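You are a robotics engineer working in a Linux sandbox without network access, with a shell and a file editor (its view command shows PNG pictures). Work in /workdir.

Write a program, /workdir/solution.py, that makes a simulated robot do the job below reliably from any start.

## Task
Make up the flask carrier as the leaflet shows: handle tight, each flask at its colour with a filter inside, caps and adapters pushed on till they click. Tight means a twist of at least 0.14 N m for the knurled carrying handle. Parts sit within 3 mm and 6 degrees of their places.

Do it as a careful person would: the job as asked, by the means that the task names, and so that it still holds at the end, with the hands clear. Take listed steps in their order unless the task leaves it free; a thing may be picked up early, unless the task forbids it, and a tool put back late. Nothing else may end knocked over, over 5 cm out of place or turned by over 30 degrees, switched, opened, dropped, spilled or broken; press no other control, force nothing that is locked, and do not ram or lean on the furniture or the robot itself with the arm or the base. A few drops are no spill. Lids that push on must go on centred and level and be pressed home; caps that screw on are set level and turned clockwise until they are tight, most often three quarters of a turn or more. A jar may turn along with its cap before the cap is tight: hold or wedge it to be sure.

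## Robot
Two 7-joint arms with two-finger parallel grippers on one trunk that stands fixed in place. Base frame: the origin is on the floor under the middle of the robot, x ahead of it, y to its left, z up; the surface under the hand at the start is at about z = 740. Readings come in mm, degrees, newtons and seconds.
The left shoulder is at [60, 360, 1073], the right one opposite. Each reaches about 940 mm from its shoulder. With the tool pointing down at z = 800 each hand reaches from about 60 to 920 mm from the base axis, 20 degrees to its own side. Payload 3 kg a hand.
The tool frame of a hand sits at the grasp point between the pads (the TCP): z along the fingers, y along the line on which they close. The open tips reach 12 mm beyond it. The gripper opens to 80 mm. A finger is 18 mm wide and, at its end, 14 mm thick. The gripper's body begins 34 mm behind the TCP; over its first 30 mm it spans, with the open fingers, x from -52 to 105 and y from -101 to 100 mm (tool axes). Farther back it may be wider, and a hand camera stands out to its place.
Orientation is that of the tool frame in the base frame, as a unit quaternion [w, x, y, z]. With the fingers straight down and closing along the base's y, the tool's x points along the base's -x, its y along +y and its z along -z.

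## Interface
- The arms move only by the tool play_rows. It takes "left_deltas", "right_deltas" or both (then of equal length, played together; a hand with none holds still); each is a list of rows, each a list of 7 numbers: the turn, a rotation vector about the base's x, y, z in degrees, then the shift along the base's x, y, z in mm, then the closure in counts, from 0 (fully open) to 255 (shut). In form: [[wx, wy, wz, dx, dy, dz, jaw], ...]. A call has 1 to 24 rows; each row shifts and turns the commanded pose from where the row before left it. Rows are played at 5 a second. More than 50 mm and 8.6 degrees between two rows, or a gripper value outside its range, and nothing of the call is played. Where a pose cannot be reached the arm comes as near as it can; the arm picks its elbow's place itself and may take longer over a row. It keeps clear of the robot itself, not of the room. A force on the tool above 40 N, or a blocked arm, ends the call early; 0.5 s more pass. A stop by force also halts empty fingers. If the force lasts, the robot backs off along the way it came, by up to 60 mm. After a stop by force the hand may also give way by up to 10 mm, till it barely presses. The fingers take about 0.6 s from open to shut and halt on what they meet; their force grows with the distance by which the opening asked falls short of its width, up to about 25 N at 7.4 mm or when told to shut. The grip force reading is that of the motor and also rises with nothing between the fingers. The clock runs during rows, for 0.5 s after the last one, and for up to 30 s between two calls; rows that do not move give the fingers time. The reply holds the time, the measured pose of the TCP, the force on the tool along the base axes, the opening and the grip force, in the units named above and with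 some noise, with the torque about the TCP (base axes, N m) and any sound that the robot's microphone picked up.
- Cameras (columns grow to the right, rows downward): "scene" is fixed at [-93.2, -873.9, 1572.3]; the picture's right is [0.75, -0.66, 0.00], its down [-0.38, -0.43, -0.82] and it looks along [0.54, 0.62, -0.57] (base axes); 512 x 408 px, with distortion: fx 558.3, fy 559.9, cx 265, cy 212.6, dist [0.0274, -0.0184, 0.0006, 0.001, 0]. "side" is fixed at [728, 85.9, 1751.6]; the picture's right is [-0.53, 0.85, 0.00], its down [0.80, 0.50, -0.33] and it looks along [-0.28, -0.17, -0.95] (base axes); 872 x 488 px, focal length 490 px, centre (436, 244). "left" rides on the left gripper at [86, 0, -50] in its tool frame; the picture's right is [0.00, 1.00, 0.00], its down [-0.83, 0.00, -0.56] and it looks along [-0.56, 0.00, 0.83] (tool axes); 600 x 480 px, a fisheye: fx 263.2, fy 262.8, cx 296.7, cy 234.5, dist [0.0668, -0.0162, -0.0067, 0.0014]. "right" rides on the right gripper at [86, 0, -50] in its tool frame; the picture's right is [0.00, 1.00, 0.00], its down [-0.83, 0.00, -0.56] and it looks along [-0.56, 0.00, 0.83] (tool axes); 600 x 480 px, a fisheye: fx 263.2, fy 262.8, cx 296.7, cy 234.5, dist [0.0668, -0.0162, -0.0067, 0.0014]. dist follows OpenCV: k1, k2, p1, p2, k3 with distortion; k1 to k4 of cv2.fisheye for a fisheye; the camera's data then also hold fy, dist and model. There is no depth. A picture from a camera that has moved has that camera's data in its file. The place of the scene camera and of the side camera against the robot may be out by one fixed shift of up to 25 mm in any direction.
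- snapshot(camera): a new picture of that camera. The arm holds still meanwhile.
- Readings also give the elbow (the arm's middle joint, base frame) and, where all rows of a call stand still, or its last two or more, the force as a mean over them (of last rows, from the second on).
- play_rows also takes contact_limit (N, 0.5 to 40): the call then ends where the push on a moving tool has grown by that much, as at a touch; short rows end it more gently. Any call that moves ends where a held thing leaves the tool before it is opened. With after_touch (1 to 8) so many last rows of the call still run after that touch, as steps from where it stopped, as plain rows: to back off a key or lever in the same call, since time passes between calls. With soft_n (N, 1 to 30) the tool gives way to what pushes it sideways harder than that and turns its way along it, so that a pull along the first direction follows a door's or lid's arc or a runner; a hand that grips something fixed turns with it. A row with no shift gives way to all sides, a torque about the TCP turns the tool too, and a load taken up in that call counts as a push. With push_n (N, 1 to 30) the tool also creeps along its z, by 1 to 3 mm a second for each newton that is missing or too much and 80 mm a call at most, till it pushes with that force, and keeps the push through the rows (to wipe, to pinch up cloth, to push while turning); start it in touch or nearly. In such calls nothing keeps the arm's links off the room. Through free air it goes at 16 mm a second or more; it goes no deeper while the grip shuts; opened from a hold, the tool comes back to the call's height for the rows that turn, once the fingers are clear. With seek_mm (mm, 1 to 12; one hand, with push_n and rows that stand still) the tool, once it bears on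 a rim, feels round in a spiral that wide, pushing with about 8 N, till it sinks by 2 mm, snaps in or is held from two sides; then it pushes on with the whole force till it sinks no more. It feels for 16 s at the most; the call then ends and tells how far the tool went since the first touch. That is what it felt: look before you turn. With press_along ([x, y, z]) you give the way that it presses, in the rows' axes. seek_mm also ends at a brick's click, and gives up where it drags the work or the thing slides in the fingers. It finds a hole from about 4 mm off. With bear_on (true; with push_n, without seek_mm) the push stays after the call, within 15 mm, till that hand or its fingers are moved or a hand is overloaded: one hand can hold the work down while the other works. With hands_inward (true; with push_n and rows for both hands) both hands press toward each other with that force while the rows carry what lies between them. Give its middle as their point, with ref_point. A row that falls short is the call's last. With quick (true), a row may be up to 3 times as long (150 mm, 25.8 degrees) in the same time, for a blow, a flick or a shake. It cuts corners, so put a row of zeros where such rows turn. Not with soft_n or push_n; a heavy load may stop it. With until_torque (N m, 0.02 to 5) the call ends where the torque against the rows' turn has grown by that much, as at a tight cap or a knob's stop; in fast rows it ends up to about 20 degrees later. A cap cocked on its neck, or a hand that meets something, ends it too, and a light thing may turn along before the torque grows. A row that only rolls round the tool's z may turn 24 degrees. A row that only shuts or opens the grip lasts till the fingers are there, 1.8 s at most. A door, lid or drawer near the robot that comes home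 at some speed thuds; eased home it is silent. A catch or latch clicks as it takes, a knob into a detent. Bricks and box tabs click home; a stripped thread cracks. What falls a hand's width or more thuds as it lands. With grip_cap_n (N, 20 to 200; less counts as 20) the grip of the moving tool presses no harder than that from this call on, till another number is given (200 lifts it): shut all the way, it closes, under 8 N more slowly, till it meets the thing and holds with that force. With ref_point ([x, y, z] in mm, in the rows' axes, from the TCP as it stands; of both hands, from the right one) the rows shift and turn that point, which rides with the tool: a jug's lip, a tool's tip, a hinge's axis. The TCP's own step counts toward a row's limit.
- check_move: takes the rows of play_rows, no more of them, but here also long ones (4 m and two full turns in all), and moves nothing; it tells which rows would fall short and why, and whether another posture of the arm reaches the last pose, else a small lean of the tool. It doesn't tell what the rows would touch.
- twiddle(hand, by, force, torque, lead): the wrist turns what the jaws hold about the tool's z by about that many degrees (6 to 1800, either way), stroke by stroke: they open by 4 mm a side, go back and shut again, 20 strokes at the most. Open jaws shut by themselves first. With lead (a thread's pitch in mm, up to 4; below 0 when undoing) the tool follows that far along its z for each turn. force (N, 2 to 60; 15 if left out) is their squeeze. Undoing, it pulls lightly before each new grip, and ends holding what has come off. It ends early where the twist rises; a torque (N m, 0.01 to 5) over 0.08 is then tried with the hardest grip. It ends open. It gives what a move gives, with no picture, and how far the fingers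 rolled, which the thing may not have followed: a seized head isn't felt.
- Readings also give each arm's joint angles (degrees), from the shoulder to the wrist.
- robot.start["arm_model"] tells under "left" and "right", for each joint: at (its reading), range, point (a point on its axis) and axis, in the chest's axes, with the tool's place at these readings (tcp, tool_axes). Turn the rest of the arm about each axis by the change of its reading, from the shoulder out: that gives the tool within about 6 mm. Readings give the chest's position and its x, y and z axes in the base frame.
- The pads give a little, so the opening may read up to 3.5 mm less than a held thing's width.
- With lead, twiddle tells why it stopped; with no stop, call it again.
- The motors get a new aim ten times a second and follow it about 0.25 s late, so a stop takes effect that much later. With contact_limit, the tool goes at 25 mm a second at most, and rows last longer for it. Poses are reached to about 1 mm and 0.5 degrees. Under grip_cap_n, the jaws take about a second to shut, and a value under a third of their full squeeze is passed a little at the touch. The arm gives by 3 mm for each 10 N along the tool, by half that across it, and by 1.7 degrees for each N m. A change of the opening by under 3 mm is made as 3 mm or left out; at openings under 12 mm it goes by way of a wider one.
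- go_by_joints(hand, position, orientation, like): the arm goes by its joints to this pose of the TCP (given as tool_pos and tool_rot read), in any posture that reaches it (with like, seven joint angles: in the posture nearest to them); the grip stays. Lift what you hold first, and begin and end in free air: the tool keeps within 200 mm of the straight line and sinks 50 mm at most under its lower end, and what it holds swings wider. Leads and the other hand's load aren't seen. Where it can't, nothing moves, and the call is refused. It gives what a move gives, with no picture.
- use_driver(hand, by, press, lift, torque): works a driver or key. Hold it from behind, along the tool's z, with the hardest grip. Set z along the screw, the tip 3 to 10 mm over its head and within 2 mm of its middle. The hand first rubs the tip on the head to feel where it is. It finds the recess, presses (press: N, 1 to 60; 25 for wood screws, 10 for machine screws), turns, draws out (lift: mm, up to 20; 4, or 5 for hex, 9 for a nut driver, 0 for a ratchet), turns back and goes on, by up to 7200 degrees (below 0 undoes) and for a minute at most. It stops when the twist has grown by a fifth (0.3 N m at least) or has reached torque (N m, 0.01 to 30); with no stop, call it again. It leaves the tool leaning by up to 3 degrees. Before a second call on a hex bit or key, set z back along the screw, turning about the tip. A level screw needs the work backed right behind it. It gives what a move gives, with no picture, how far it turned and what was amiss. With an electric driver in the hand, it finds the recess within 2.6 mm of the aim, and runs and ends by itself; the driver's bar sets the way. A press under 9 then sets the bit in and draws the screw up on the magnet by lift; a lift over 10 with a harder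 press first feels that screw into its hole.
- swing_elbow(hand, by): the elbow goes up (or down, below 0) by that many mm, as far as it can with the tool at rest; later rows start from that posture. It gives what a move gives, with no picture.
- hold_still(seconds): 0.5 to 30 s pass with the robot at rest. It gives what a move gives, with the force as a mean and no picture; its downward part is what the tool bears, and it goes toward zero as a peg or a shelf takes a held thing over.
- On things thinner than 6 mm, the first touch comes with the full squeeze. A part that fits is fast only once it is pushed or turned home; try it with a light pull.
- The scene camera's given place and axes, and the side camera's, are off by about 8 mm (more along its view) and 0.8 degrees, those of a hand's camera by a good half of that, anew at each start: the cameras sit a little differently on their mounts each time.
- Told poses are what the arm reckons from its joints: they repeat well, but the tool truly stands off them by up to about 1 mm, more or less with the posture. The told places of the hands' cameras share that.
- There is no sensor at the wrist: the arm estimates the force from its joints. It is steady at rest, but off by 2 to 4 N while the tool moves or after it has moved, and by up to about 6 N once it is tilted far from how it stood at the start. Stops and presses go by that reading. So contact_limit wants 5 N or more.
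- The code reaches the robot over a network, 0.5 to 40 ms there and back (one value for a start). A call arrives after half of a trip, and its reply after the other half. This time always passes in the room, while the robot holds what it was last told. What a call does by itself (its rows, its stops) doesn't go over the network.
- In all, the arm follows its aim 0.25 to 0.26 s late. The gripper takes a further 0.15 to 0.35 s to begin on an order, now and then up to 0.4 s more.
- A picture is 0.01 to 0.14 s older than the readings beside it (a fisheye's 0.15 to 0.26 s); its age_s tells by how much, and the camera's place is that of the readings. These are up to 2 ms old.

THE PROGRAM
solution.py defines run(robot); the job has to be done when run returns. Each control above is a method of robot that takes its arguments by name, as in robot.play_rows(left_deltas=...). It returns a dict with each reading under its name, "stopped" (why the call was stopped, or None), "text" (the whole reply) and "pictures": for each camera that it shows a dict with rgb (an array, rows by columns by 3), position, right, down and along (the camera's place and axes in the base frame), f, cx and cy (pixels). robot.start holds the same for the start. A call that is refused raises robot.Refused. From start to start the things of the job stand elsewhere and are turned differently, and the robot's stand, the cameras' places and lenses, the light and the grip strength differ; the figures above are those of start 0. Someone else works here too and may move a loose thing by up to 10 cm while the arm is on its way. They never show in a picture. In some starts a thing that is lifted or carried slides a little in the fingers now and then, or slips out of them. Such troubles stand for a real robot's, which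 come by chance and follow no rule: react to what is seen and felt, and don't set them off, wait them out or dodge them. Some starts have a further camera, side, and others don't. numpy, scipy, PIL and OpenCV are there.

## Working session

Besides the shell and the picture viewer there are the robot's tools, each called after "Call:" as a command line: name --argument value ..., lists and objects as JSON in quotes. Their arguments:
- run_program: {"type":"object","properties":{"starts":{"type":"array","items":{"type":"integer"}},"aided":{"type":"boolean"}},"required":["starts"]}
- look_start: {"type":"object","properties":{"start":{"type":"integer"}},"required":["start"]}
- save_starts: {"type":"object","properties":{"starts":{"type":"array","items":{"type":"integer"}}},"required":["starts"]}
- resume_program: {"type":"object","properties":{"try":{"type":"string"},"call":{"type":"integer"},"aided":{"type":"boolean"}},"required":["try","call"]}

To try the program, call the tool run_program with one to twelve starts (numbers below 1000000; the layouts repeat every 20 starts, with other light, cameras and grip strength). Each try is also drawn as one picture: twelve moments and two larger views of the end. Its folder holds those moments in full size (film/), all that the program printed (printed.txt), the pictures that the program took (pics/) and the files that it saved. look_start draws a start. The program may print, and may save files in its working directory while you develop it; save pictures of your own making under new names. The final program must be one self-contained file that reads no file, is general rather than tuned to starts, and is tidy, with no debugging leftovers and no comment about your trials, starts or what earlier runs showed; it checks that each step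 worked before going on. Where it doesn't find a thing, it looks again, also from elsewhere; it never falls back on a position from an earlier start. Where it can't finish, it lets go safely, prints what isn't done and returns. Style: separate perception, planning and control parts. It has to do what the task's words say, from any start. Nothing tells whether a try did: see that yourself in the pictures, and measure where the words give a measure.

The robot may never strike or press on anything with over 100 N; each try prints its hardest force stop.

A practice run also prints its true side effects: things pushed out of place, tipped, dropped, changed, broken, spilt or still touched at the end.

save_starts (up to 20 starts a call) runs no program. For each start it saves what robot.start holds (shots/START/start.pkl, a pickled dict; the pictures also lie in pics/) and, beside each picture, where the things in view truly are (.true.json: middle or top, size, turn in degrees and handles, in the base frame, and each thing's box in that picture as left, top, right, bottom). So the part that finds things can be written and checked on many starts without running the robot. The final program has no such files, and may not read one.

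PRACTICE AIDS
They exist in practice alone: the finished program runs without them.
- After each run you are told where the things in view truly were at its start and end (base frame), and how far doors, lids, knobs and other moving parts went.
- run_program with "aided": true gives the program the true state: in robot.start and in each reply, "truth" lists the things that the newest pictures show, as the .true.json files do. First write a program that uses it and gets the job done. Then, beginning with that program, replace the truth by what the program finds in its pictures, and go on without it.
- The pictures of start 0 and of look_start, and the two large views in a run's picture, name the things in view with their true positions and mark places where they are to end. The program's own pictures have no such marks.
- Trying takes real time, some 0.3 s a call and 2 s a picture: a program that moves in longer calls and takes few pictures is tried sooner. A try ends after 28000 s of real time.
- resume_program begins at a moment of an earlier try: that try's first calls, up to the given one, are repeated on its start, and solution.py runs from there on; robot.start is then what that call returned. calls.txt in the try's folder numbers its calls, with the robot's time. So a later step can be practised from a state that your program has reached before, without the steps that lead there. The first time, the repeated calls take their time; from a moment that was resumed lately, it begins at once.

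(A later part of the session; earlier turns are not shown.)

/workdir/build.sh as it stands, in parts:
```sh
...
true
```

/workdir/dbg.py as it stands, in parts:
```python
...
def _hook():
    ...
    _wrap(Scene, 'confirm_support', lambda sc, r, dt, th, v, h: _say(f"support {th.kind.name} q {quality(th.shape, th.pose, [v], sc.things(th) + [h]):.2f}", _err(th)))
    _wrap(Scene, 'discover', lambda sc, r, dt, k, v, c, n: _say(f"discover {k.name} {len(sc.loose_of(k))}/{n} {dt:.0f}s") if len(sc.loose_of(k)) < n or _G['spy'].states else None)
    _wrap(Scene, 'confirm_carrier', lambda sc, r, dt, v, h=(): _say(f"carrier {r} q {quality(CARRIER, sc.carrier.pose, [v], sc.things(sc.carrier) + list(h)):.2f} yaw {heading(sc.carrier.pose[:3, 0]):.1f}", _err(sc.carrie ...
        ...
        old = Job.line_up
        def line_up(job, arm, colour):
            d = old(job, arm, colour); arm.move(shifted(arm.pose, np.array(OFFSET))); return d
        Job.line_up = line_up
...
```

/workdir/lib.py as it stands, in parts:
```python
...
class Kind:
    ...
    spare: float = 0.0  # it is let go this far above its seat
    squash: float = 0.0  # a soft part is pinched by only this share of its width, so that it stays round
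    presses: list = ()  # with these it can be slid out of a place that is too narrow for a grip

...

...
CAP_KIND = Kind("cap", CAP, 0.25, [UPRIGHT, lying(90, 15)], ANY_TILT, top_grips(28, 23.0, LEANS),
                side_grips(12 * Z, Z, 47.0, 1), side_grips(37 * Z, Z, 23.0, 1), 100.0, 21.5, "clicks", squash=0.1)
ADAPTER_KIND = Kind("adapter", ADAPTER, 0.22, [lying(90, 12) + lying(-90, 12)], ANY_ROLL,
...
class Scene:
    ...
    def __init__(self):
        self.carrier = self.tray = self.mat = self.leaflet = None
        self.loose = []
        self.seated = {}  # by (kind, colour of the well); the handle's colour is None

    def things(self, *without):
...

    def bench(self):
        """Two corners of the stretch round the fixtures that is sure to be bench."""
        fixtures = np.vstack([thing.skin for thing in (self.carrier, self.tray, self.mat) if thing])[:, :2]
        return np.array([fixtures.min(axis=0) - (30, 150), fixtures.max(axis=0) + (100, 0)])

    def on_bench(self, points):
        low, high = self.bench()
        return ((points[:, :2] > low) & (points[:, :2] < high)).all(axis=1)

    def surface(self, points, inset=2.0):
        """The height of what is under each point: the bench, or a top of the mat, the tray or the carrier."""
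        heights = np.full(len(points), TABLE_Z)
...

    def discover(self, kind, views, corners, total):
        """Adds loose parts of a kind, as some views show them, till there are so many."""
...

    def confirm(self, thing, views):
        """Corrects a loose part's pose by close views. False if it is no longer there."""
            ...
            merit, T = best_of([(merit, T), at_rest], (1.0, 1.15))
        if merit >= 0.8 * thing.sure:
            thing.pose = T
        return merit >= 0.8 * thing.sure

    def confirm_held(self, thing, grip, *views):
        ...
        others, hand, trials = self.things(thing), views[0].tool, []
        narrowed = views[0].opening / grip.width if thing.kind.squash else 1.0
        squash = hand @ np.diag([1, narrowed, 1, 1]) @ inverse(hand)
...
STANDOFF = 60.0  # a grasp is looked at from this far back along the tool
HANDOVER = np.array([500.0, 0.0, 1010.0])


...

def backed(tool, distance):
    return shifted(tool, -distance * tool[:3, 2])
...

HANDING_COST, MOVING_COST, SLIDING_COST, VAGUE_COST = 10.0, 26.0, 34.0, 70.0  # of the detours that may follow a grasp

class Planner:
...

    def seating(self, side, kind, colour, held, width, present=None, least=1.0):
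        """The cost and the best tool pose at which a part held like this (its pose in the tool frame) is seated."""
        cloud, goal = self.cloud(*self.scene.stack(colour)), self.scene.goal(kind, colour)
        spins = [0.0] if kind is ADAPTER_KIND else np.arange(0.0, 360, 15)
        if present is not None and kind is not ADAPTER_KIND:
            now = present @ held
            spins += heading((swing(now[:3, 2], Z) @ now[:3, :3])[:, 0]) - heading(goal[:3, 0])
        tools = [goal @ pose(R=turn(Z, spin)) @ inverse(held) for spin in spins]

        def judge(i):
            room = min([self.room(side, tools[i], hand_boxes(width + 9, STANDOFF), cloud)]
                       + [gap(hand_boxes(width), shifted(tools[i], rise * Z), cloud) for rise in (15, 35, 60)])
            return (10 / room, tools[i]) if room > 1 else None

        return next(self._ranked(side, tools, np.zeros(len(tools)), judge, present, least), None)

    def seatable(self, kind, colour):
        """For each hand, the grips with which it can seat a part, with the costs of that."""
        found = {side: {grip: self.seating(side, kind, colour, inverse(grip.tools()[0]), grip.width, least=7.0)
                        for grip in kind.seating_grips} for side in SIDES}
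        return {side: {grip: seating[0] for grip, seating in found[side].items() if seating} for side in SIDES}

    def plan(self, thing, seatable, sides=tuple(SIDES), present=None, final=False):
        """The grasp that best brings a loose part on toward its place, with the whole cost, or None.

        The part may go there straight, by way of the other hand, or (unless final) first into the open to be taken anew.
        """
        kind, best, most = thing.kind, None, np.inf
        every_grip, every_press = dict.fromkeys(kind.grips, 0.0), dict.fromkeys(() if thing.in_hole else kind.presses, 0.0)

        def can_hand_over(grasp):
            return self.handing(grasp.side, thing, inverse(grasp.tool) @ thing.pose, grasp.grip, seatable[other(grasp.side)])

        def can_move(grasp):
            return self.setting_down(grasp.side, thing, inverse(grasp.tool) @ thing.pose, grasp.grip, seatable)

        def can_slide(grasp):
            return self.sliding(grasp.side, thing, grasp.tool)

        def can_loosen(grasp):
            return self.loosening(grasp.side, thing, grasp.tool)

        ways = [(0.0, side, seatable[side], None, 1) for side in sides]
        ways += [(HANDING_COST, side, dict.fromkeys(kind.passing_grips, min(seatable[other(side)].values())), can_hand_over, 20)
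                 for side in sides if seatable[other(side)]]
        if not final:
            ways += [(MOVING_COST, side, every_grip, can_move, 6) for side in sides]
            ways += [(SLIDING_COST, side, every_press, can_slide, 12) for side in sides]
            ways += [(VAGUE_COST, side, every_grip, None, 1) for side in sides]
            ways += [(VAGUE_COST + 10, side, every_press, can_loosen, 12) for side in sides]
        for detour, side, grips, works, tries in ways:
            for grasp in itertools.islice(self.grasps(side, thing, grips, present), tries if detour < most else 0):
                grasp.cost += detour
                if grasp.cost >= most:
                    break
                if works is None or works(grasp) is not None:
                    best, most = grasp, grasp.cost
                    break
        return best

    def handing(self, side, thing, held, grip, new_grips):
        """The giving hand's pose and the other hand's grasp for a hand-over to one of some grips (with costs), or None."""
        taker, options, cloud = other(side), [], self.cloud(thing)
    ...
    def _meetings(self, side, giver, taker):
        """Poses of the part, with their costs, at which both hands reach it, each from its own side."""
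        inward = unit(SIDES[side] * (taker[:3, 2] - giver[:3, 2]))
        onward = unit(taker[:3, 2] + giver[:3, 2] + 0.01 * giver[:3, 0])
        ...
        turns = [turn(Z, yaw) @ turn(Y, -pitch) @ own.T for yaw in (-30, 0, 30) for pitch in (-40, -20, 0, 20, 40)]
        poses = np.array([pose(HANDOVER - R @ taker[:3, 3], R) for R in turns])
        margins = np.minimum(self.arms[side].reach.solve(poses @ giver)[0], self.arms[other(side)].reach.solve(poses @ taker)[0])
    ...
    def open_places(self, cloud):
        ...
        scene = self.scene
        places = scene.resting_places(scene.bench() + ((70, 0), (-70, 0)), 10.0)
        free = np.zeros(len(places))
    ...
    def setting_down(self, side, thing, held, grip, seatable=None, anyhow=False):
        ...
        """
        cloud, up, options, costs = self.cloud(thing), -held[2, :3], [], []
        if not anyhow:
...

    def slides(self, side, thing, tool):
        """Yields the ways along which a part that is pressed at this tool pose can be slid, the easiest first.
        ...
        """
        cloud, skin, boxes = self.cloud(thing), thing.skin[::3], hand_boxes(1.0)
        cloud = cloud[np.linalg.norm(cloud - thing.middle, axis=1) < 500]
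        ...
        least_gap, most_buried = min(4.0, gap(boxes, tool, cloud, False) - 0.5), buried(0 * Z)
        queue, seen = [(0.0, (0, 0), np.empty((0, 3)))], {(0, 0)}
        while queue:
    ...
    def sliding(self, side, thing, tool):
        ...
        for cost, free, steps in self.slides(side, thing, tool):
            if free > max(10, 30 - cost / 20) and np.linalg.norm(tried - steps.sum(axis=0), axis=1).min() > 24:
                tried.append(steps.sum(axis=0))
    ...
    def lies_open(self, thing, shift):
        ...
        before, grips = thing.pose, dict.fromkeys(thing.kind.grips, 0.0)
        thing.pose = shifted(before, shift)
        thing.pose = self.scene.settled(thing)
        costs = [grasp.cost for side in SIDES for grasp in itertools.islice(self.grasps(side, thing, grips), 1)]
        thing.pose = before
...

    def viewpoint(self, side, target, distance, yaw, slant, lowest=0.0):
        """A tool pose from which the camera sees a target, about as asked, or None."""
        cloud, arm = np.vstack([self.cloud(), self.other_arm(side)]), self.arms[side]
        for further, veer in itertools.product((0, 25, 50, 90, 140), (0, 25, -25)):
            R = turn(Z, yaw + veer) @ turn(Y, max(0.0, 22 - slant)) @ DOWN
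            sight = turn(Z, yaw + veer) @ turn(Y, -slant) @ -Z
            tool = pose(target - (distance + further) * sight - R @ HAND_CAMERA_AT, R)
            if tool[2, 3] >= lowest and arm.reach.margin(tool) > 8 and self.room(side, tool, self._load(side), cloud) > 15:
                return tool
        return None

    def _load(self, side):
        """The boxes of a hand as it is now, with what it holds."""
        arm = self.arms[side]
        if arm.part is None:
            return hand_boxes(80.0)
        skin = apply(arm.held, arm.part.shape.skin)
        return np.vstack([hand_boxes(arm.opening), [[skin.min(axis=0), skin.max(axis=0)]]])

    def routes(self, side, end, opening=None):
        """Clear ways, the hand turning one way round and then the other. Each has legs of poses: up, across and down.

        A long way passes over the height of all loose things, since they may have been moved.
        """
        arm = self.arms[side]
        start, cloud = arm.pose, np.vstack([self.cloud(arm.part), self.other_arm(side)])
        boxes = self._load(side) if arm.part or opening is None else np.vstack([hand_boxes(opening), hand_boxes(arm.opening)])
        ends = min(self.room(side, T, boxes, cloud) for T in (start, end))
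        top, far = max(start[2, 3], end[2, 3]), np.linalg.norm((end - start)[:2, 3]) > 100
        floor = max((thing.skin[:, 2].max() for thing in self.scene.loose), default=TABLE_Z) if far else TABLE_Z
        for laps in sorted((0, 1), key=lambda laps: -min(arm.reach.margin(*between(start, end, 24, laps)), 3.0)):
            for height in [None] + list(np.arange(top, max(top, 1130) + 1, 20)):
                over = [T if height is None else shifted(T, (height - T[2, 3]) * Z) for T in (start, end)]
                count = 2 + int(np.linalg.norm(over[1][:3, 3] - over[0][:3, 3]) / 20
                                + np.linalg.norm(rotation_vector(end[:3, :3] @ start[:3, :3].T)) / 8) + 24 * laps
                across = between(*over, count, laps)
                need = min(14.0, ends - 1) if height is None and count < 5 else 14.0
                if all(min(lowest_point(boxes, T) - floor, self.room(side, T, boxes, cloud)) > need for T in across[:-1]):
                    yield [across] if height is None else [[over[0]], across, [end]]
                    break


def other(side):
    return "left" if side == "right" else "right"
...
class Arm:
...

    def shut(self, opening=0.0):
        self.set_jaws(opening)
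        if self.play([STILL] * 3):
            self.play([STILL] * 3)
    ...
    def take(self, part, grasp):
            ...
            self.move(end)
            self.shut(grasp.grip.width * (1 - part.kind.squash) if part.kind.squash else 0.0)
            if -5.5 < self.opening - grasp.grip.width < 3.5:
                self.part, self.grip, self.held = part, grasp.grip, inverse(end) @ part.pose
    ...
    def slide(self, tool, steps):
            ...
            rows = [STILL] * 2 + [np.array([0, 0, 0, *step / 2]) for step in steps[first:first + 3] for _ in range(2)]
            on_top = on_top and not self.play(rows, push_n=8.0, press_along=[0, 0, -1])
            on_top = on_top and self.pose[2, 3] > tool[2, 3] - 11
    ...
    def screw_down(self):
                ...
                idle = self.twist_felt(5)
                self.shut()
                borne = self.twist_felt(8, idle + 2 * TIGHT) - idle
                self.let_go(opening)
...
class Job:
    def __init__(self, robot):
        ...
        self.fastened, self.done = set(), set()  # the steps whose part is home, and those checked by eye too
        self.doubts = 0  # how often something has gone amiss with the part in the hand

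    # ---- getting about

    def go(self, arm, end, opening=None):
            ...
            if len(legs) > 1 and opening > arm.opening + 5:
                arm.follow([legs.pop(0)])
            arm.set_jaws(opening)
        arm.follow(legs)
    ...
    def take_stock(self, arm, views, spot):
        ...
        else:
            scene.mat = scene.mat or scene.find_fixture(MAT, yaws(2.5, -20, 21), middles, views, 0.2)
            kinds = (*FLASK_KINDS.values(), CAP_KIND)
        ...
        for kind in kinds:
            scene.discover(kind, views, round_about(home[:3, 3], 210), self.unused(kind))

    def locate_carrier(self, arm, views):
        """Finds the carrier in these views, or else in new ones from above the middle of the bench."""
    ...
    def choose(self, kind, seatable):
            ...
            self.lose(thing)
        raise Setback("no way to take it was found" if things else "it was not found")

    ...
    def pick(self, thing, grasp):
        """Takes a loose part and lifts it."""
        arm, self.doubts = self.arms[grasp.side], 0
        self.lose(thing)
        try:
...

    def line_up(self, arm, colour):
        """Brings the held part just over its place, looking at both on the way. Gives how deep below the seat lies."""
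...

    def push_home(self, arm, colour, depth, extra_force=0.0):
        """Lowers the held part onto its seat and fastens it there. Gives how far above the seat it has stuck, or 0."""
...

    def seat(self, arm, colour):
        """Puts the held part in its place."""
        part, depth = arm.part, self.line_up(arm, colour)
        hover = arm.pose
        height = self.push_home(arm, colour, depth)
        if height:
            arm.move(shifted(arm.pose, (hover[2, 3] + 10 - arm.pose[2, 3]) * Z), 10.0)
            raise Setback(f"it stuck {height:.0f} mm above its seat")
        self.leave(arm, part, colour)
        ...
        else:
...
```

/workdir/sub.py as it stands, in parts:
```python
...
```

View /workdir/v/a.png

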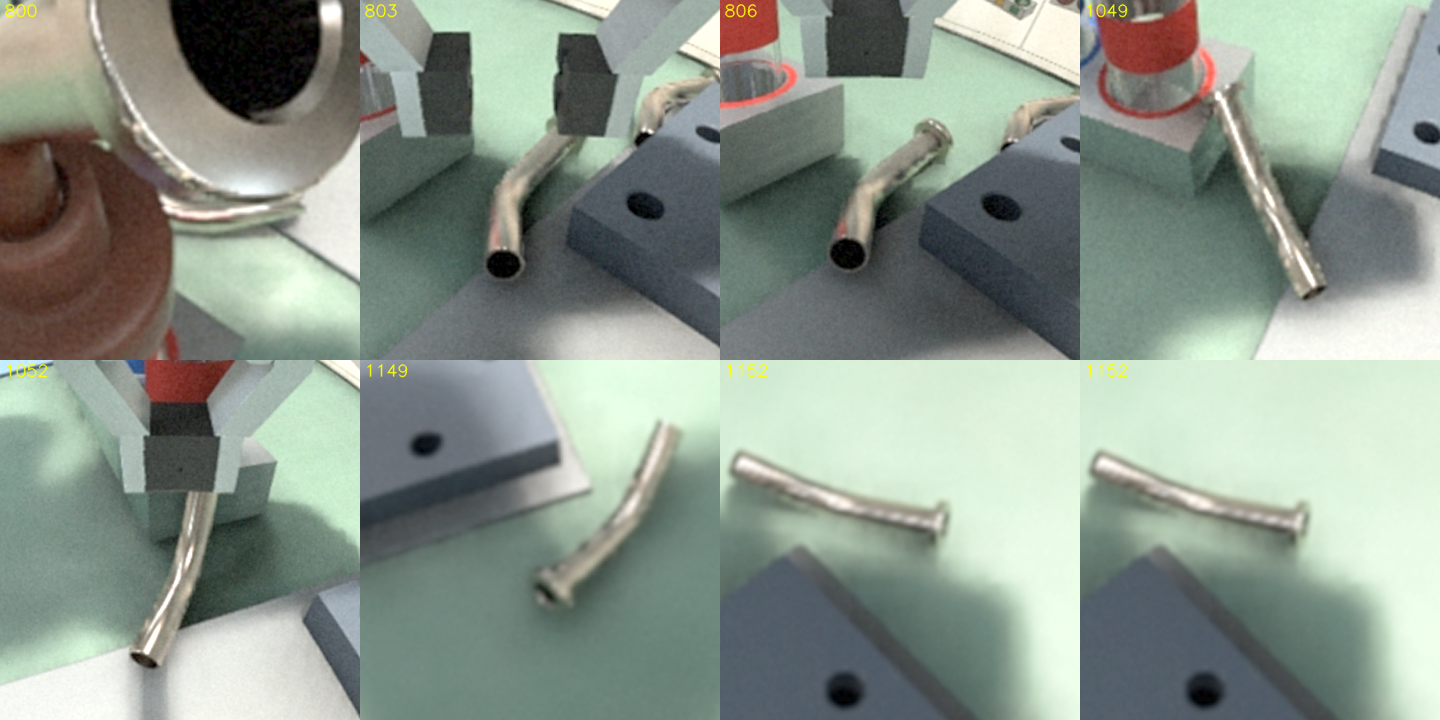

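View /workdir/v/b.png

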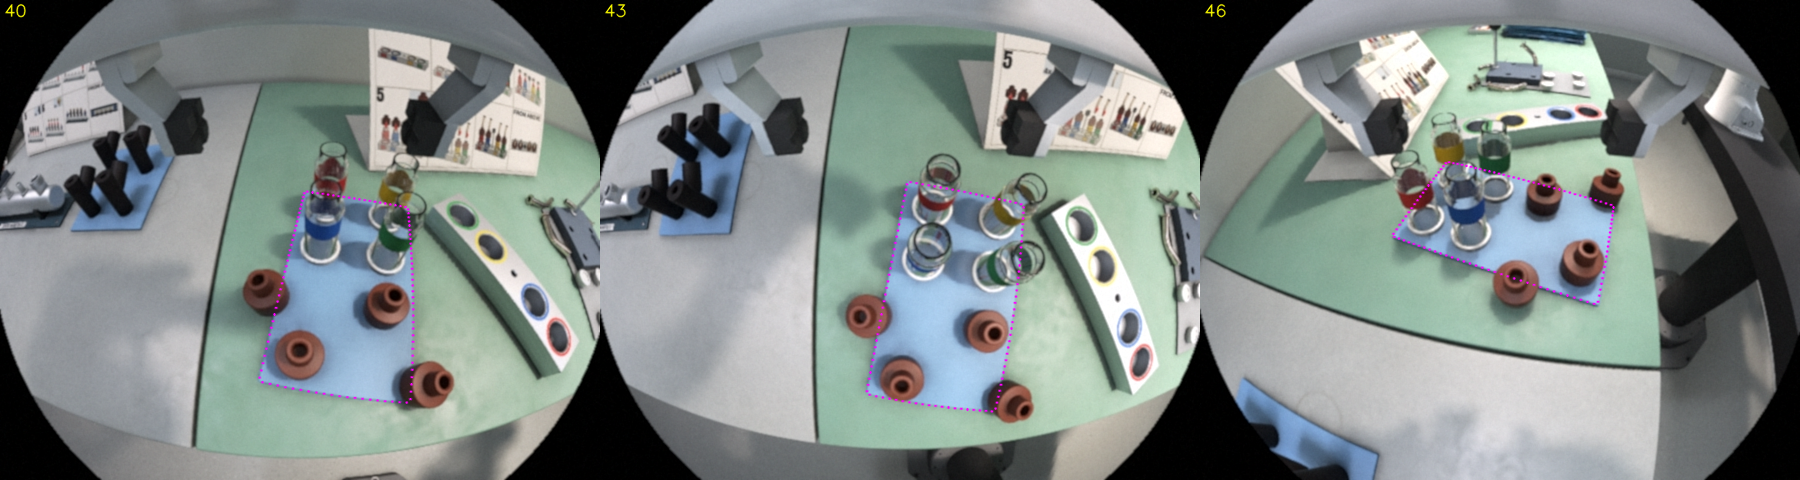

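```bash
cd /workdir && cat > t33.py <<'EOF'
from rp import *
import time
R=Run('022_start42'); i=max(k for k,s in enumerate(R.states) if s[0]<1149); j=R.job(i); sc=j.scene
vs=[R.view(n) for n in (1149,1152,1155)]; t=time.time()
sc.loose=[x for x in sc.loose if x.kind is not ADAPTER_KIND]
old=Scene._refit
def rf(s,th,g,*a,**k):
    r=old(s,th,g,*a,**k); print('  ',apply(g,ADAPTER.middle).round(),'->',apply(r[1],ADAPTER.middle).round(),r[1][2,:3].round(2),f'{r[0]:.2f}'); return r
Scene._refit=rf
sc.discover(ADAPTER_KIND,vs,round_about(np.array([760,-400,740]),140),1)
print('seeded'); th=Thing(ADAPTER,pose(np.array([765,-405,750])-ADAPTER.middle),ADAPTER_KIND)
q,T=sc._tumbled(th,vs)
cv2.imwrite('v/a.png',np.hstack([crop(v,[(ADAPTER,T)],half=70) for v in vs]))
EOF
python3 t33.py
```

```text
   [ 680. -346.  789.] -> [ 679. -347.  789.] [-0.  -0.1  1. ] 0.02
   [ 679. -262.  789.] -> [ 680. -260.  789.] [ 0.  -0.1  1. ] 0.03
   [ 742. -345.  789.] -> [ 742. -346.  789.] [ 0.  -0.1  1. ] 0.02
   [ 741. -261.  789.] -> [ 741. -261.  789.] [-0.  -0.1  1. ] 0.03
   [ 788. -392.  750.] -> [ 786. -389.  749.] [ 1.   0.1 -0.1] 0.15
   [ 792. -388.  750.] -> [ 786. -390.  750.] [ 1.  -0.1 -0.1] 0.15
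   [ 784. -388.  750.] -> [ 786. -390.  750.] [ 1.   0.1 -0.1] 0.15
   [ 800. -380.  750.] -> [ 792. -386.  748.] [ 1.  0. -0.] 0.13
   [ 800. -404.  750.] -> [ 799. -407.  749.] [-1. -0. -0.] 0.11
   [ 804. -400.  750.] -> [ 803. -400.  749.] [ 1.  -0.  -0.1] 0.10
   [ 776. -392.  750.] -> [ 791. -386.  750.] [-1.   0.2 -0.1] 0.13
   [ 792. -412.  750.] -> [ 794. -412.  749.] [ 1.  -0.1 -0. ] 0.12
   [ 788. -384.  750.] -> [ 786. -387.  748.] [ 1.   0.  -0.1] 0.13
   [ 772. -400.  750.] -> [ 771. -400.  747.] [-1.   0.2 -0.1] 0.10
   [ 796. -380.  750.] -> [ 793. -383.  750.] [-1.   0.1 -0. ] 0.13
   [ 800. -384.  750.] -> [ 797. -385.  747.] [1.  0.3 0. ] 0.14
   [ 812. -396.  750.] -> [ 814. -395.  750.] [-1.  -0.1 -0.1] 0.10
   [ 820. -396.  750.] -> [ 813. -399.  747.] [-1.  -0.1 -0.1] 0.09
   [ 796. -412.  750.] -> [ 797. -410.  747.] [-1.   0.1  0.1] 0.12
   [ 780. -388.  750.] -> [ 784. -389.  750.] [ 1.   0.  -0.1] 0.14
   [ 800. -408.  750.] -> [ 802. -403.  751.] [ 1.  -0.   0.2] 0.11
   [ 796. -412.  750.] -> [ 804. -405.  749.] [ 1.  -0.   0.1] 0.11
   [ 788. -412.  750.] -> [ 794. -407.  750.] [-1.   0.1  0. ] 0.10
   [ 804. -408.  750.] -> [ 797. -411.  748.] [-1. -0. -0.] 0.11
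   [ 776. -400.  750.] -> [ 783. -395.  748.] [ 1.   0.2 -0.2] 0.14
   [ 794. -390.  758.] -> [ 788. -395.  760.] [ 0.4  0.8 -0.4] 0.24
   [ 790. -394.  761.] -> [ 788. -396.  761.] [ 0.4  0.8 -0.5] 0.24
   [ 794. -394.  761.] -> [ 790. -397.  762.] [ 0.2  0.9 -0.4] 0.21
   [ 798. -394.  760.] -> [ 791. -401.  754.] [ 0.1  0.8 -0.5] 0.20
   [ 794. -398.  763.] -> [ 788. -403.  760.] [-0.1  0.7 -0.7] 0.21
   [ 798. -394.  750.] -> [ 791. -398.  745.] [-0.1 -1.   0.1] 0.19
   [ 794. -389.  758.] -> [ 788. -395.  760.] [ 0.4  0.8 -0.4] 0.24
   [ 790. -393.  761.] -> [ 787. -396.  761.] [ 0.4  0.8 -0.5] 0.24
   [ 798. -393.  760.] -> [ 791. -400.  754.] [ 0.1  0.9 -0.5] 0.19
   [ 794. -393.  761.] -> [ 790. -396.  761.] [ 0.1  0.9 -0.4] 0.21
   [ 794. -397.  763.] -> [ 788. -403.  759.] [-0.   0.8 -0.7] 0.22
   [ 794. -385.  750.] -> [ 786. -390.  749.] [ 1.  -0.1 -0. ] 0.15
   [ 798. -390.  758.] -> [ 789. -394.  759.] [ 0.5  0.8 -0.4] 0.23
   [ 794. -390.  761.] -> [ 788. -396.  760.] [ 0.4  0.8 -0.5] 0.25
   [ 794. -394.  761.] -> [ 790. -396.  761.] [ 0.1  0.9 -0.4] 0.21
   [ 798. -394.  760.] -> [ 791. -400.  754.] [ 0.1  0.9 -0.5] 0.19
   [ 798. -394.  763.] -> [ 788. -403.  759.] [-0.   0.8 -0.7] 0.22
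   [ 798. -394.  750.] -> [ 791. -399.  744.] [-0.1 -1.   0.1] 0.19
seeded
   [ 789. -393.  761.] -> [ 788. -396.  761.] [ 0.4  0.8 -0.5] 0.24
   [ 789. -393.  758.] -> [ 788. -396.  760.] [ 0.4  0.8 -0.4] 0.24
   [ 789. -397.  761.] -> [ 789. -396.  761.] [ 0.2  0.9 -0.4] 0.22
   [ 789. -397.  761.] -> [ 787. -395.  762.] [ 0.4  0.7 -0.5] 0.24
   [ 789. -389.  750.] -> [ 786. -390.  749.] [ 1.   0.2 -0.1] 0.15
   [ 789. -397.  758.] -> [ 787. -399.  755.] [ 0.4  0.7 -0.6] 0.23
```

View /workdir/v/a.png

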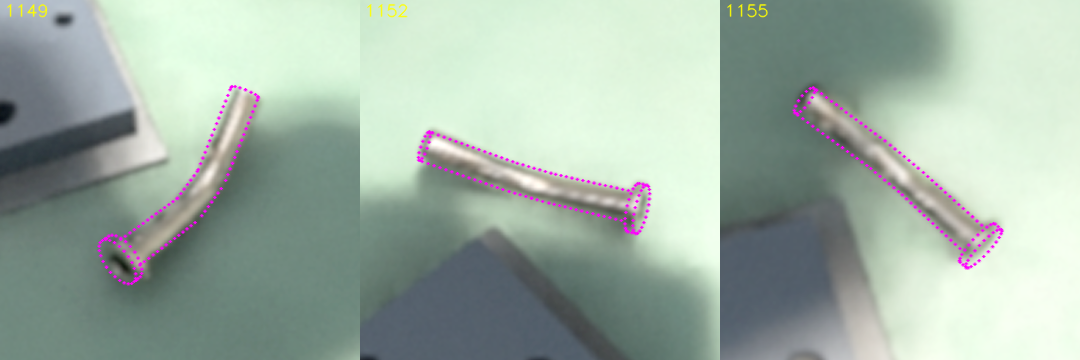

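```bash
cd /workdir && cat > e2.py <<'EOF'
from sub import *
# ---- scene
between('d_','    def discover(','    def confirm(','''    def discover(self, kind, views, corners, total, rigour=1.0):
        """Adds loose parts of a kind, as some views show them, till there are so many. Less rigour admits fainter ones."""
        doubtful, tried = [], []

        def lacking():
            return len(self.loose_of(kind)) < total

        def admit(merit, thing, least):
            least += 0.2 * sum(np.linalg.norm(thing.middle - place) < 12 for place in self.phantoms)
            if lacking() and merit >= least * thing.sure and not self._clashes(thing, 0.15):
                self.loose.append(thing)
            elif merit >= 0.4 * thing.sure and not thing.in_hole:
                doubtful.append((merit, thing))

        for turns in [None] + kind.rests:
            tilt = {FILTER_KIND: 12, CAP_KIND: 6}.get(kind, 0.3) if turns is UPRIGHT else 10
            slack = (2.5, 2.5, 3, tilt, tilt, 0.01 if turns is UPRIGHT else 6)
            guesses = self._lying_about(kind, turns, views, corners) if turns else self._standing_in_holes(kind)
            guesses = (guess for guess in guesses if not self._clashes(guess, 0.3))
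            for _ in range(3):
                found = []
                for thing in itertools.islice(guesses, 7 if lacking() else 0):
                    merit, thing.pose = self._refit(thing, thing.pose, views, slack)
                    found.append((merit, thing))
                for merit, thing in sorted(found, key=lambda entry: -entry[0]):
                    admit(merit, thing, rigour if thing.in_hole else 1.0 if turns is UPRIGHT else PLAIN)
        for merit, thing in sorted(doubtful, key=lambda entry: -entry[0]):
            fresh = len(tried) < 4 and all(np.linalg.norm(thing.middle - place) > 20 for place in tried)
            if lacking() and fresh and not self._clashes(thing, 0.3):
                tried.append(thing.middle)
                merit, thing.pose = best_of([(merit, thing.pose), self._tumbled(thing, views)], (1.2, 1.0))
                admit(merit, thing, rigour)

''')
sub('d_','''        if merit >= 0.8 * thing.sure:
            thing.pose = T
        return merit >= 0.8 * thing.sure
''','''        if merit < 0.8 * thing.sure:
            self.phantoms.append(thing.middle)
            return False
        thing.pose = T
        return True
''')
sub('d_','''        self.loose = []
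''','''        self.loose = []
        self.phantoms = []  # places where a part was expected and a close look showed none
''')
between('d_','    def bench(','    def surface(','''    def bench(self):
        """Two corners of the stretch round the fixtures that is sure to be bench, well back from its edges."""
        fixtures = np.vstack([thing.skin for thing in (self.carrier, self.tray, self.mat) if thing])[:, :2]
        return np.array([fixtures.min(axis=0) + (10, -150), fixtures.max(axis=0) + (100, 0)])

    def overhang(self, points):
        """How far some points reach beyond that stretch."""
        low, high = self.bench()
        return max(0.0, (low - points[:, :2]).max(), (points[:, :2] - high).max())

''')
sub('d_','if thing.kind.squash else 1.0','if thing.kind.soft else 1.0')
sub('b_','''    squash: float = 0.0  # a soft part is pinched by only this share of its width, so that it stays round
''','''    soft: bool = False  # it goes oval between the pads
''')
sub('b_','"clicks", squash=0.1)','"clicks", soft=True)')
# ---- planning
sub('e_','HANDOVER = np.array([500.0, 0.0, 1010.0])\n','')
sub('e_','''def backed(tool, distance):''','''def sight_gap(eye, target, cloud):
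    """How near the points of a cloud come to the line of sight, short of the target's own surroundings."""
    way, length = unit(target - eye), np.linalg.norm(target - eye)
    offsets = cloud[np.linalg.norm(cloud - target, axis=1) > 35] - eye
    return np.linalg.norm(offsets - np.clip(offsets @ way, 0, length - 35)[:, None] * way, axis=1).min(initial=np.inf)


def backed(tool, distance):''')
sub('e_','HANDING_COST, MOVING_COST, SLIDING_COST, VAGUE_COST = 10.0, 26.0, 34.0, 70.0  # of the detours that may follow a grasp',
 '# The costs of the detours that may follow a grasp.\nHANDING_COST, MOVING_COST, HANDING_TWICE_COST, SLIDING_COST, VAGUE_COST = 10.0, 26.0, 32.0, 36.0, 70.0')
between('e_','    def seating(','    def seatable(','''    def seating(self, side, kind, colour, held, width, present=None, least=1.0):
        """The cost and the best tool pose at which a part held like this (its pose in the tool frame) is seated.

        A round part keeps the heading that it has at the present pose of the tool, if that is given.
        """
        cloud, goal = self.cloud(*self.scene.stack(colour)), self.scene.goal(kind, colour)
        spins = [0.0] if kind is ADAPTER_KIND else np.arange(0.0, 360, 15)
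        if present is not None and kind is not ADAPTER_KIND:
            now = present @ held
            spins = [heading((swing(now[:3, 2], Z) @ now[:3, :3])[:, 0]) - heading(goal[:3, 0])]
        tools = [goal @ pose(R=turn(Z, spin)) @ inverse(held) for spin in spins]

        def judge(i):
            room = min([self.room(side, tools[i], hand_boxes(width + 9, STANDOFF), cloud)]
                       + [gap(hand_boxes(width), shifted(tools[i], rise * Z), cloud) for rise in (15, 35, 60)])
            sight = sight_gap(apply(tools[i], HAND_CAMERA_AT) + (kind.entry + 12) * Z, goal[:3, 3] + kind.entry * Z, cloud)
            return (10 / room + max(0, 30 - sight) / 6, tools[i]) if room > 1 else None

        return next(self._ranked(side, tools, np.zeros(len(tools)), judge, present, least), None)

''')
between('e_','    def plan(','    def handing(','''    def plan(self, thing, seatable, sides=tuple(SIDES), present=None, final=False):
        """The grasp that best brings a loose part on toward its place, or None.

        The part may go there straight or by way of the other hand. Unless final, it may also be laid in the open to be
        taken anew, go to the other hand and back, or be slid out of a narrow place.
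        """
        kind, best, most = thing.kind, None, np.inf
        every_grip, passing_grips = dict.fromkeys(kind.grips, 0.0), dict.fromkeys(kind.passing_grips, 0.0)

        def can_hand_over(grasp):
            return self.handing(grasp.side, thing, inverse(grasp.tool) @ thing.pose, grasp.grip, seatable[other(grasp.side)])

        def can_hand_twice(grasp):
            return self.handing(grasp.side, thing, inverse(grasp.tool) @ thing.pose, grasp.grip, passing_grips)

        def can_move(grasp):
            return self.setting_down(grasp.side, thing, inverse(grasp.tool) @ thing.pose, grasp.grip, seatable)

        def can_slide(grasp):
            return self.sliding(grasp.side, thing, grasp.tool)

        def can_loosen(grasp):
            return self.loosening(grasp.side, thing, grasp.tool)

        ways = [(0.0, side, seatable[side], None, 1) for side in sides]
        ways += [(HANDING_COST + min(seatable[other(side)].values()), side, passing_grips, can_hand_over, 20)
                 for side in sides if seatable[other(side)]]
        if not final:
            cramped = kind.presses and not thing.in_hole and not self.lies_open(thing, 0 * Z)
            presses = dict.fromkeys(kind.presses if cramped else (), 0.0)
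            ways += [(MOVING_COST, side, every_grip, can_move, 6) for side in sides]
            ways += [(HANDING_TWICE_COST, side, every_grip, can_hand_twice, 12) for side in sides if seatable[side]]
            ways += [(SLIDING_COST, side, presses, can_slide, 12) for side in sides]
            ways += [(VAGUE_COST, side, every_grip, None, 1) for side in sides]
            ways += [(VAGUE_COST + 10, side, presses, can_loosen, 12) for side in sides]
        for detour, side, grips, works, tries in ways:
            for grasp in itertools.islice(self.grasps(side, thing, grips, present), tries if detour < most else 0):
                grasp.cost += detour
                if grasp.cost >= most:
                    break
                if works is None or works(grasp) is not None:
                    best, most = grasp, grasp.cost
                    break
        return best

''')
sub('e_','''        """Poses of the part, with their costs, at which both hands reach it, each from its own side."""
''','''        """Poses of the part over the bench, with their costs, at which both hands reach it, each from its own side."""
        place = np.array([max(500.0, self.scene.bench()[0, 0] + 70), 0.0, 1020.0])
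''')
sub('e_','pose(HANDOVER - R @ taker[:3, 3], R)','pose(place - R @ taker[:3, 3], R)')
sub('e_','scene.bench() + ((70, 0), (-70, 0))','scene.bench() + ((50, 0), (-70, 0))')
between('e_','        cloud, up, options, costs = self.cloud(thing), -held[2, :3], [], []','    def slides(','''        cloud, rest, options, costs = self.cloud(thing), DOWN @ held[:3, :3], [], []
        if not anyhow and thing.kind.rests[0] is UPRIGHT and abs(rest[2, 2]) > 0.6:
            rest = swing(rest[:, 2] * np.sign(rest[2, 2]), Z) @ rest
        elif not anyhow:
            rest = toppled(thing.shape, pose(R=rest), lambda points: 0.0)[:3, :3]
        boxes, (places, frees) = hand_boxes(grip.width + 18), self.open_places(cloud)
        shoulders = np.array([arm.reach.shoulder for arm in self.arms.values()])
        for (spot, place), R in itertools.product(enumerate(places), yaws(45)):
            T = resting_on(thing.shape, R @ rest, place)
            drop = 1 + max(0.0, place[2] - lowest_point(boxes, T @ inverse(held)))
            if drop < 12:
                options.append((spot, T, shifted(T @ inverse(held), drop * Z)))
                costs.append((80 - frees[spot]) / 10 + np.linalg.norm(shoulders - place, axis=1).max() / 100 + drop)
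        tries = np.zeros(len(places))

        def judge(i):
            spot, T, tool = options[i]
            laid = Thing(thing.shape, T, thing.kind)
            around = cloud[cloud[:, 2] > laid.skin[:, 2].min()]
            if tries[spot] > 2 or tries.sum() > 20 or np.linalg.norm(laid.skin - thing.skin, axis=1).max() < 20:
                return None
            if len(around) and cKDTree(laid.skin).query(around, distance_upper_bound=10)[0].min() < 10:
                return None
            if self.room(side, backed(tool, 5.0), hand_boxes(grip.width + 18, STANDOFF), around) < 4:
                return None
            tries[spot] += 1
            return (0.0, tool) if seatable is None or self.plan(laid, seatable, final=True) else None

        best = next(self._ranked(side, [tool for *_, tool in options], costs, judge), None)
        return best and best[1]

''')
between('e_','        cloud, skin, boxes = self.cloud(thing), thing.skin[::3]','        queue, seen = ','''        scene, cloud, skin, boxes = self.scene, self.cloud(thing), thing.skin[::3], hand_boxes(1.0)
        cloud = cloud[np.linalg.norm(cloud - thing.middle, axis=1) < 500]
        tree, tall = cKDTree(cloud[cloud[:, 2] > skin[:, 2].min() + 1]), cloud[cloud[:, 2] > TABLE_Z + SHEET + 1]

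        def buried(shift):
            return sum(other.holds(skin + shift + 2.5 * Z).sum() for other in scene.things(thing)
                       if np.linalg.norm(other.middle - thing.middle - shift) < other.shape.reach + thing.shape.reach)

        def room(shift):
            return min(gap(boxes, shifted(tool, shift - sunk * Z), tall, False) for sunk in (0, SHEET))

        def passable(shift):
            return (scene.overhang(skin + shift) <= overhang and self.arms[side].reach.margin(shifted(tool, shift)) > -1
                    and room(shift) > least_room and buried(shift) <= most_buried)

        least_room, most_buried, overhang = min(4.0, room(0 * Z) - 0.5), buried(0 * Z), scene.overhang(skin)
''')
sub('e_','free > max(10, 30 - cost / 20)','free > max(12, 42 - cost / 15)')
sub('e_','''        thing.pose = shifted(before, shift)
        thing.pose = self.scene.settled(thing)
''','''        thing.pose = toppled(thing.shape, shifted(before, shift), self.scene.surface) if shift.any() else before
''')
between('e_','    def viewpoint(','def other(side)','''    def viewpoint(self, side, target, distance, yaw, slant, lowest=0.0):
        """A tool pose from which the camera looks at a target about as asked, with a clear sight if it can be; or None."""
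        cloud, arm = np.vstack([self.cloud(), self.other_arm(side)]), self.arms[side]
        tall = cloud[cloud[:, 2] > target[2] + 60]
        for clear, further, veer in itertools.product((22, 0), (0, 25, 50, 90, 140), (0, 25, -25, 50, -50)):
            R = turn(Z, yaw + veer) @ turn(Y, max(0.0, 22 - slant)) @ DOWN
            eye = target + (distance + further) * turn(Z, yaw + veer) @ turn(Y, -slant) @ Z
            tool = pose(eye - R @ HAND_CAMERA_AT, R)
            if (tool[2, 3] >= lowest and sight_gap(eye, target, tall) >= clear and arm.reach.margin(tool) > 8
                    and self.room(side, tool, self._load(side), cloud) > 15):
                return tool
        return None

    def _load(self, side):
        """The boxes of a hand as it is now, with what it holds."""
        arm = self.arms[side]
        if arm.part is None:
            return hand_boxes(80.0)
        skins = [apply(arm.held, solid.skin(4.0)) for solid in arm.part.shape.solids]
        return np.vstack([hand_boxes(arm.opening), [[skin.min(axis=0), skin.max(axis=0)] for skin in skins]])

    @staticmethod
    def _from_under(tool, boxes, cloud):
        """The pose beside a given one from which the way up is clear: the same, unless something hangs over it."""
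        best, most, need = tool, -np.inf, min(9.0, gap(boxes, tool, cloud, False) - 1)
        rises = np.arange(12, cloud[:, 2].max() - lowest_point(boxes, tool), 12)
        for aside in [0 * Z, *(length * way for length in (20, 45, 80) for way in spokes(Z, 1.0, 1.0))]:
            way = [*np.linspace(0.2 * aside, aside, 5), *(aside + rise * Z for rise in rises)]
            room = min(gap(boxes, shifted(tool, shift), cloud, False) for shift in way)
            if room > most + 1 or room > need:
                best, most = shifted(tool, aside), room
            if room > need:
                break
        return best

    def routes(self, side, end, opening=None):
        """Clear ways, the hand turning one way round and then the other.

        Each has legs of poses: straight there, or aside, up, across, down and aside again. A long way passes over the
        height of all loose things, since they may have been moved.
        """
        arm = self.arms[side]
        start, things = arm.pose, self.cloud(arm.part)
        cloud = np.vstack([things, self.other_arm(side)])
        boxes = self._load(side) if arm.part or opening is None else np.vstack([hand_boxes(opening), hand_boxes(arm.opening)])
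        ends = min(self.room(side, T, boxes, cloud) for T in (start, end))
        feet = [self._from_under(T, boxes, things) if len(things) else T for T in (start, end)]
        top, far = max(start[2, 3], end[2, 3]), np.linalg.norm((end - start)[:2, 3]) > 100
        floor = max((thing.skin[:, 2].max() for thing in self.scene.loose), default=TABLE_Z) if far else TABLE_Z
        for laps in sorted((0, 1), key=lambda laps: -min(arm.reach.margin(*between(start, end, 24, laps)), 3.0)):
            for height in [None] + list(np.arange(top, max(top, 1130) + 1, 20)):
                over = [start, end] if height is None else [shifted(T, (height - T[2, 3]) * Z) for T in feet]
                count = 2 + int(np.linalg.norm(over[1][:3, 3] - over[0][:3, 3]) / 20
                                + np.linalg.norm(rotation_vector(end[:3, :3] @ start[:3, :3].T)) / 8) + 24 * laps
                across = between(*over, count, laps)
                need = min(14.0, ends - 1) if height is None and count < 5 else 14.0
                if all(min(lowest_point(boxes, T) - floor, self.room(side, T, boxes, cloud)) > need for T in across[:-1]):
                    yield [across] if height is None else [[feet[0]], [over[0]], across, [feet[1]], [end]]
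                    break


''')
# ---- control
sub('f_','''    def shut(self, opening=0.0):
        self.set_jaws(opening)
''','''    def shut(self):
        self.set_jaws(0.0)
''')
sub('f_','''            self.shut(grasp.grip.width * (1 - part.kind.squash) if part.kind.squash else 0.0)
            if -5.5 < self.opening - grasp.grip.width < 3.5:''','''            self.shut()
            if (-9.0 if part.kind.soft else -5.0) < self.opening - grasp.grip.width < 3.5:''')
sub('f_','push_n=8.0, press_along=[0, 0, -1])','push_n=8.0, press_along=[0, 0, -1], contact_limit=18.0)')
# ---- job
sub('g_','''                arm.follow([legs.pop(0)])
''','''                arm.follow(legs[:2])
                legs = legs[2:]
''')
sub('g_','middles, views, 0.2)','middles, views, 0.12)')
sub('g_','''        self.doubts = 0  # how often something has gone amiss with the part in the hand
''','''        self.doubts = 0  # how often something has gone amiss with the part in the hand
        self.carrier_checked = False  # whether the carrier has been sought anew since that part was taken
        self.vain_searches = 0  # of the whole bench, in this step
''')
sub('g_','self.unused(kind))\n\n    def lose(','self.unused(kind), 0.7 ** self.vain_searches)\n\n    def lose(')
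sub('g_','''        raise Setback("no way to take it was found" if things else "it was not found")''','''        self.vain_searches += not things
        raise Setback("no way to take it was found" if things else "it was not found")''')
sub('g_','''        arm, self.doubts = self.arms[grasp.side], 0
''','''        arm, self.doubts, self.carrier_checked = self.arms[grasp.side], 0, False
''')
between('g_','    def line_up(','    def push_home(','''    def line_up(self, arm, colour, shown):
        """Brings the held part just over its place, looking at both on the way. Gives how deep below the seat lies.

        If the part has just been shown to both cameras, one view alone does not overrule them by much.
        """
        scene, part = self.scene, arm.part
        support, tool = scene.support(part.kind, colour), self.seating(arm, colour)
        if tool is None:
            raise Setback("it has shifted in the hand")
        self.travel(arm, shifted(tool, (part.kind.entry + 45) * Z))
        for rise in (part.kind.entry + 12, part.kind.entry + 6):
            view, held = arm.look(), arm.held
            unsure = self.check_hold(arm, view) > 4
            if unsure and shown:
                unsure, arm.held, part.pose = False, held, arm.pose @ held
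            if not scene.confirm_carrier(view, [part]) and not self.carrier_checked:
                self.carrier_checked = True
                arm.move(shifted(arm.pose, 60 * Z))
                self.locate_carrier(arm, self.look_at(arm, scene.carrier.middle, 340, [(0, 15)], 1000))
                raise Setback("the carrier had to be sought anew")
            if support is not scene.carrier:
                scene.confirm_support(support, view, part)
            tool = self.seating(arm, colour, arm.pose)
            if tool is None or unsure:
                arm.move(shifted(arm.pose, 40 * Z))
                raise Setback("it has shifted in the hand")
            arm.move(shifted(tool, rise * Z))
        arm.settle(shifted(tool, rise * Z))
        return arm.pose[2, 3] - tool[2, 3]

''')
sub('g_','''    def seat(self, arm, colour):
        """Puts the held part in its place."""
        part, depth = arm.part, self.line_up(arm, colour)
''','''    def seat(self, arm, colour):
        """Puts the held part in its place. After a mishap, both cameras first look at how it is held."""
        shown = self.doubts and self.show(arm, dict.fromkeys(arm.part.kind.passing_grips, 0.0))
        if shown:
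            helper = self.arms[other(arm.side)]
            helper.move(backed(helper.pose, 50))
        part, depth = arm.part, self.line_up(arm, colour, shown)
''')
sub('g_','''            if self.doubts and self.show(arm, dict.fromkeys(kind.passing_grips, 0.0)):
                helper = self.arms[other(arm.side)]
                helper.move(backed(helper.pose, 50))
            self.seat(arm, colour)
''','''            self.seat(arm, colour)
''')
sub('g_','part.pose = self.scene.settled(part)','part.pose = toppled(part.shape, part.pose, self.scene.surface)')
sub('g_','''        step, adjustments = (kind, colour), 0
''','''        step, adjustments, self.vain_searches = (kind, colour), 0, 0
''')
sub('g_','if step in self.done or adjustments > ADJUSTMENTS:','if step in self.done or adjustments > ADJUSTMENTS or self.vain_searches > 1:')
sub('z_',"lambda sc, r, dt, k, v, c, n: _say","lambda sc, r, dt, k, v, c, n, *a: _say")
sub('z_',"""        def line_up(job, arm, colour):
            d = old(job, arm, colour);""","""        def line_up(job, arm, *a):
            d = old(job, arm, *a);""")
EOF
python3 e2.py && ./build.sh && python3 -c "import lib" && grep -n "through_glass\|share_seen\|on_bench\|settled\|HANDOVER" lib.py | cut -c1-140; cat t25.py
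```

```text
221:    def hides(self, eye, points, inset=0.3, through_glass=True):
224:            if not (through_glass and solid.finish == "glass"):
669:def share_seen(view, shape, T, others=()):
from rp import *
import time
from multiprocessing import Pool
def one(d):
    R=Run(os.path.basename(d)); j=R.job(0); sc=j.scene; s=d[5:]; t0=time.process_time()
    if d.endswith(('48','50')):
        vs=[R.view(n) for n in R.snaps[:9]]; vs=[v for v in vs if v.hand=='right']
        sc.loose=[t for t in sc.loose if t.kind is not ADAPTER_KIND]; sc.discover(ADAPTER_KIND,vs,round_about(sc.tray.middle,210),4)
    for kind,col in STEPS:
        t=time.process_time(); seat=j.planner.seatable(kind,col)
        opts=[(th,g) for th in sc.loose_of(kind) if (g:=j.planner.plan(th,seat))]
        if not opts: s+=f'\n   NONE {kind.name} {col}'; th=sc.loose_of(kind)[0]
        else:
            th,g=min(opts,key=lambda o:o[1].cost)
            way='seat' if g.grip in seat[g.side] else 'pass' if g.grip in kind.passing_grips else 'slide %s'%np.array(j.planner.sliding(g.side,th,g.tool)).sum(0) if g.grip in kind.presses else 'move'
            if g.cost>9.5: s+=f'\n   {kind.name} {col} {way} {th.middle.round()} {dbg._g(g)} {time.process_time()-t:.0f}s'
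        sc.loose.remove(th); th.in_hole=False; th.pose=sc.goal(kind,col); sc.seated[kind,col]=th
    return s
if __name__=='__main__':
    cv2.setNumThreads(1)
    with Pool(2) as p:
        for s in p.imap(one,sorted(glob.glob('runs/'+(sys.argv[1] if len(sys.argv)>1 else '01[89]_*')))): print(s)
```

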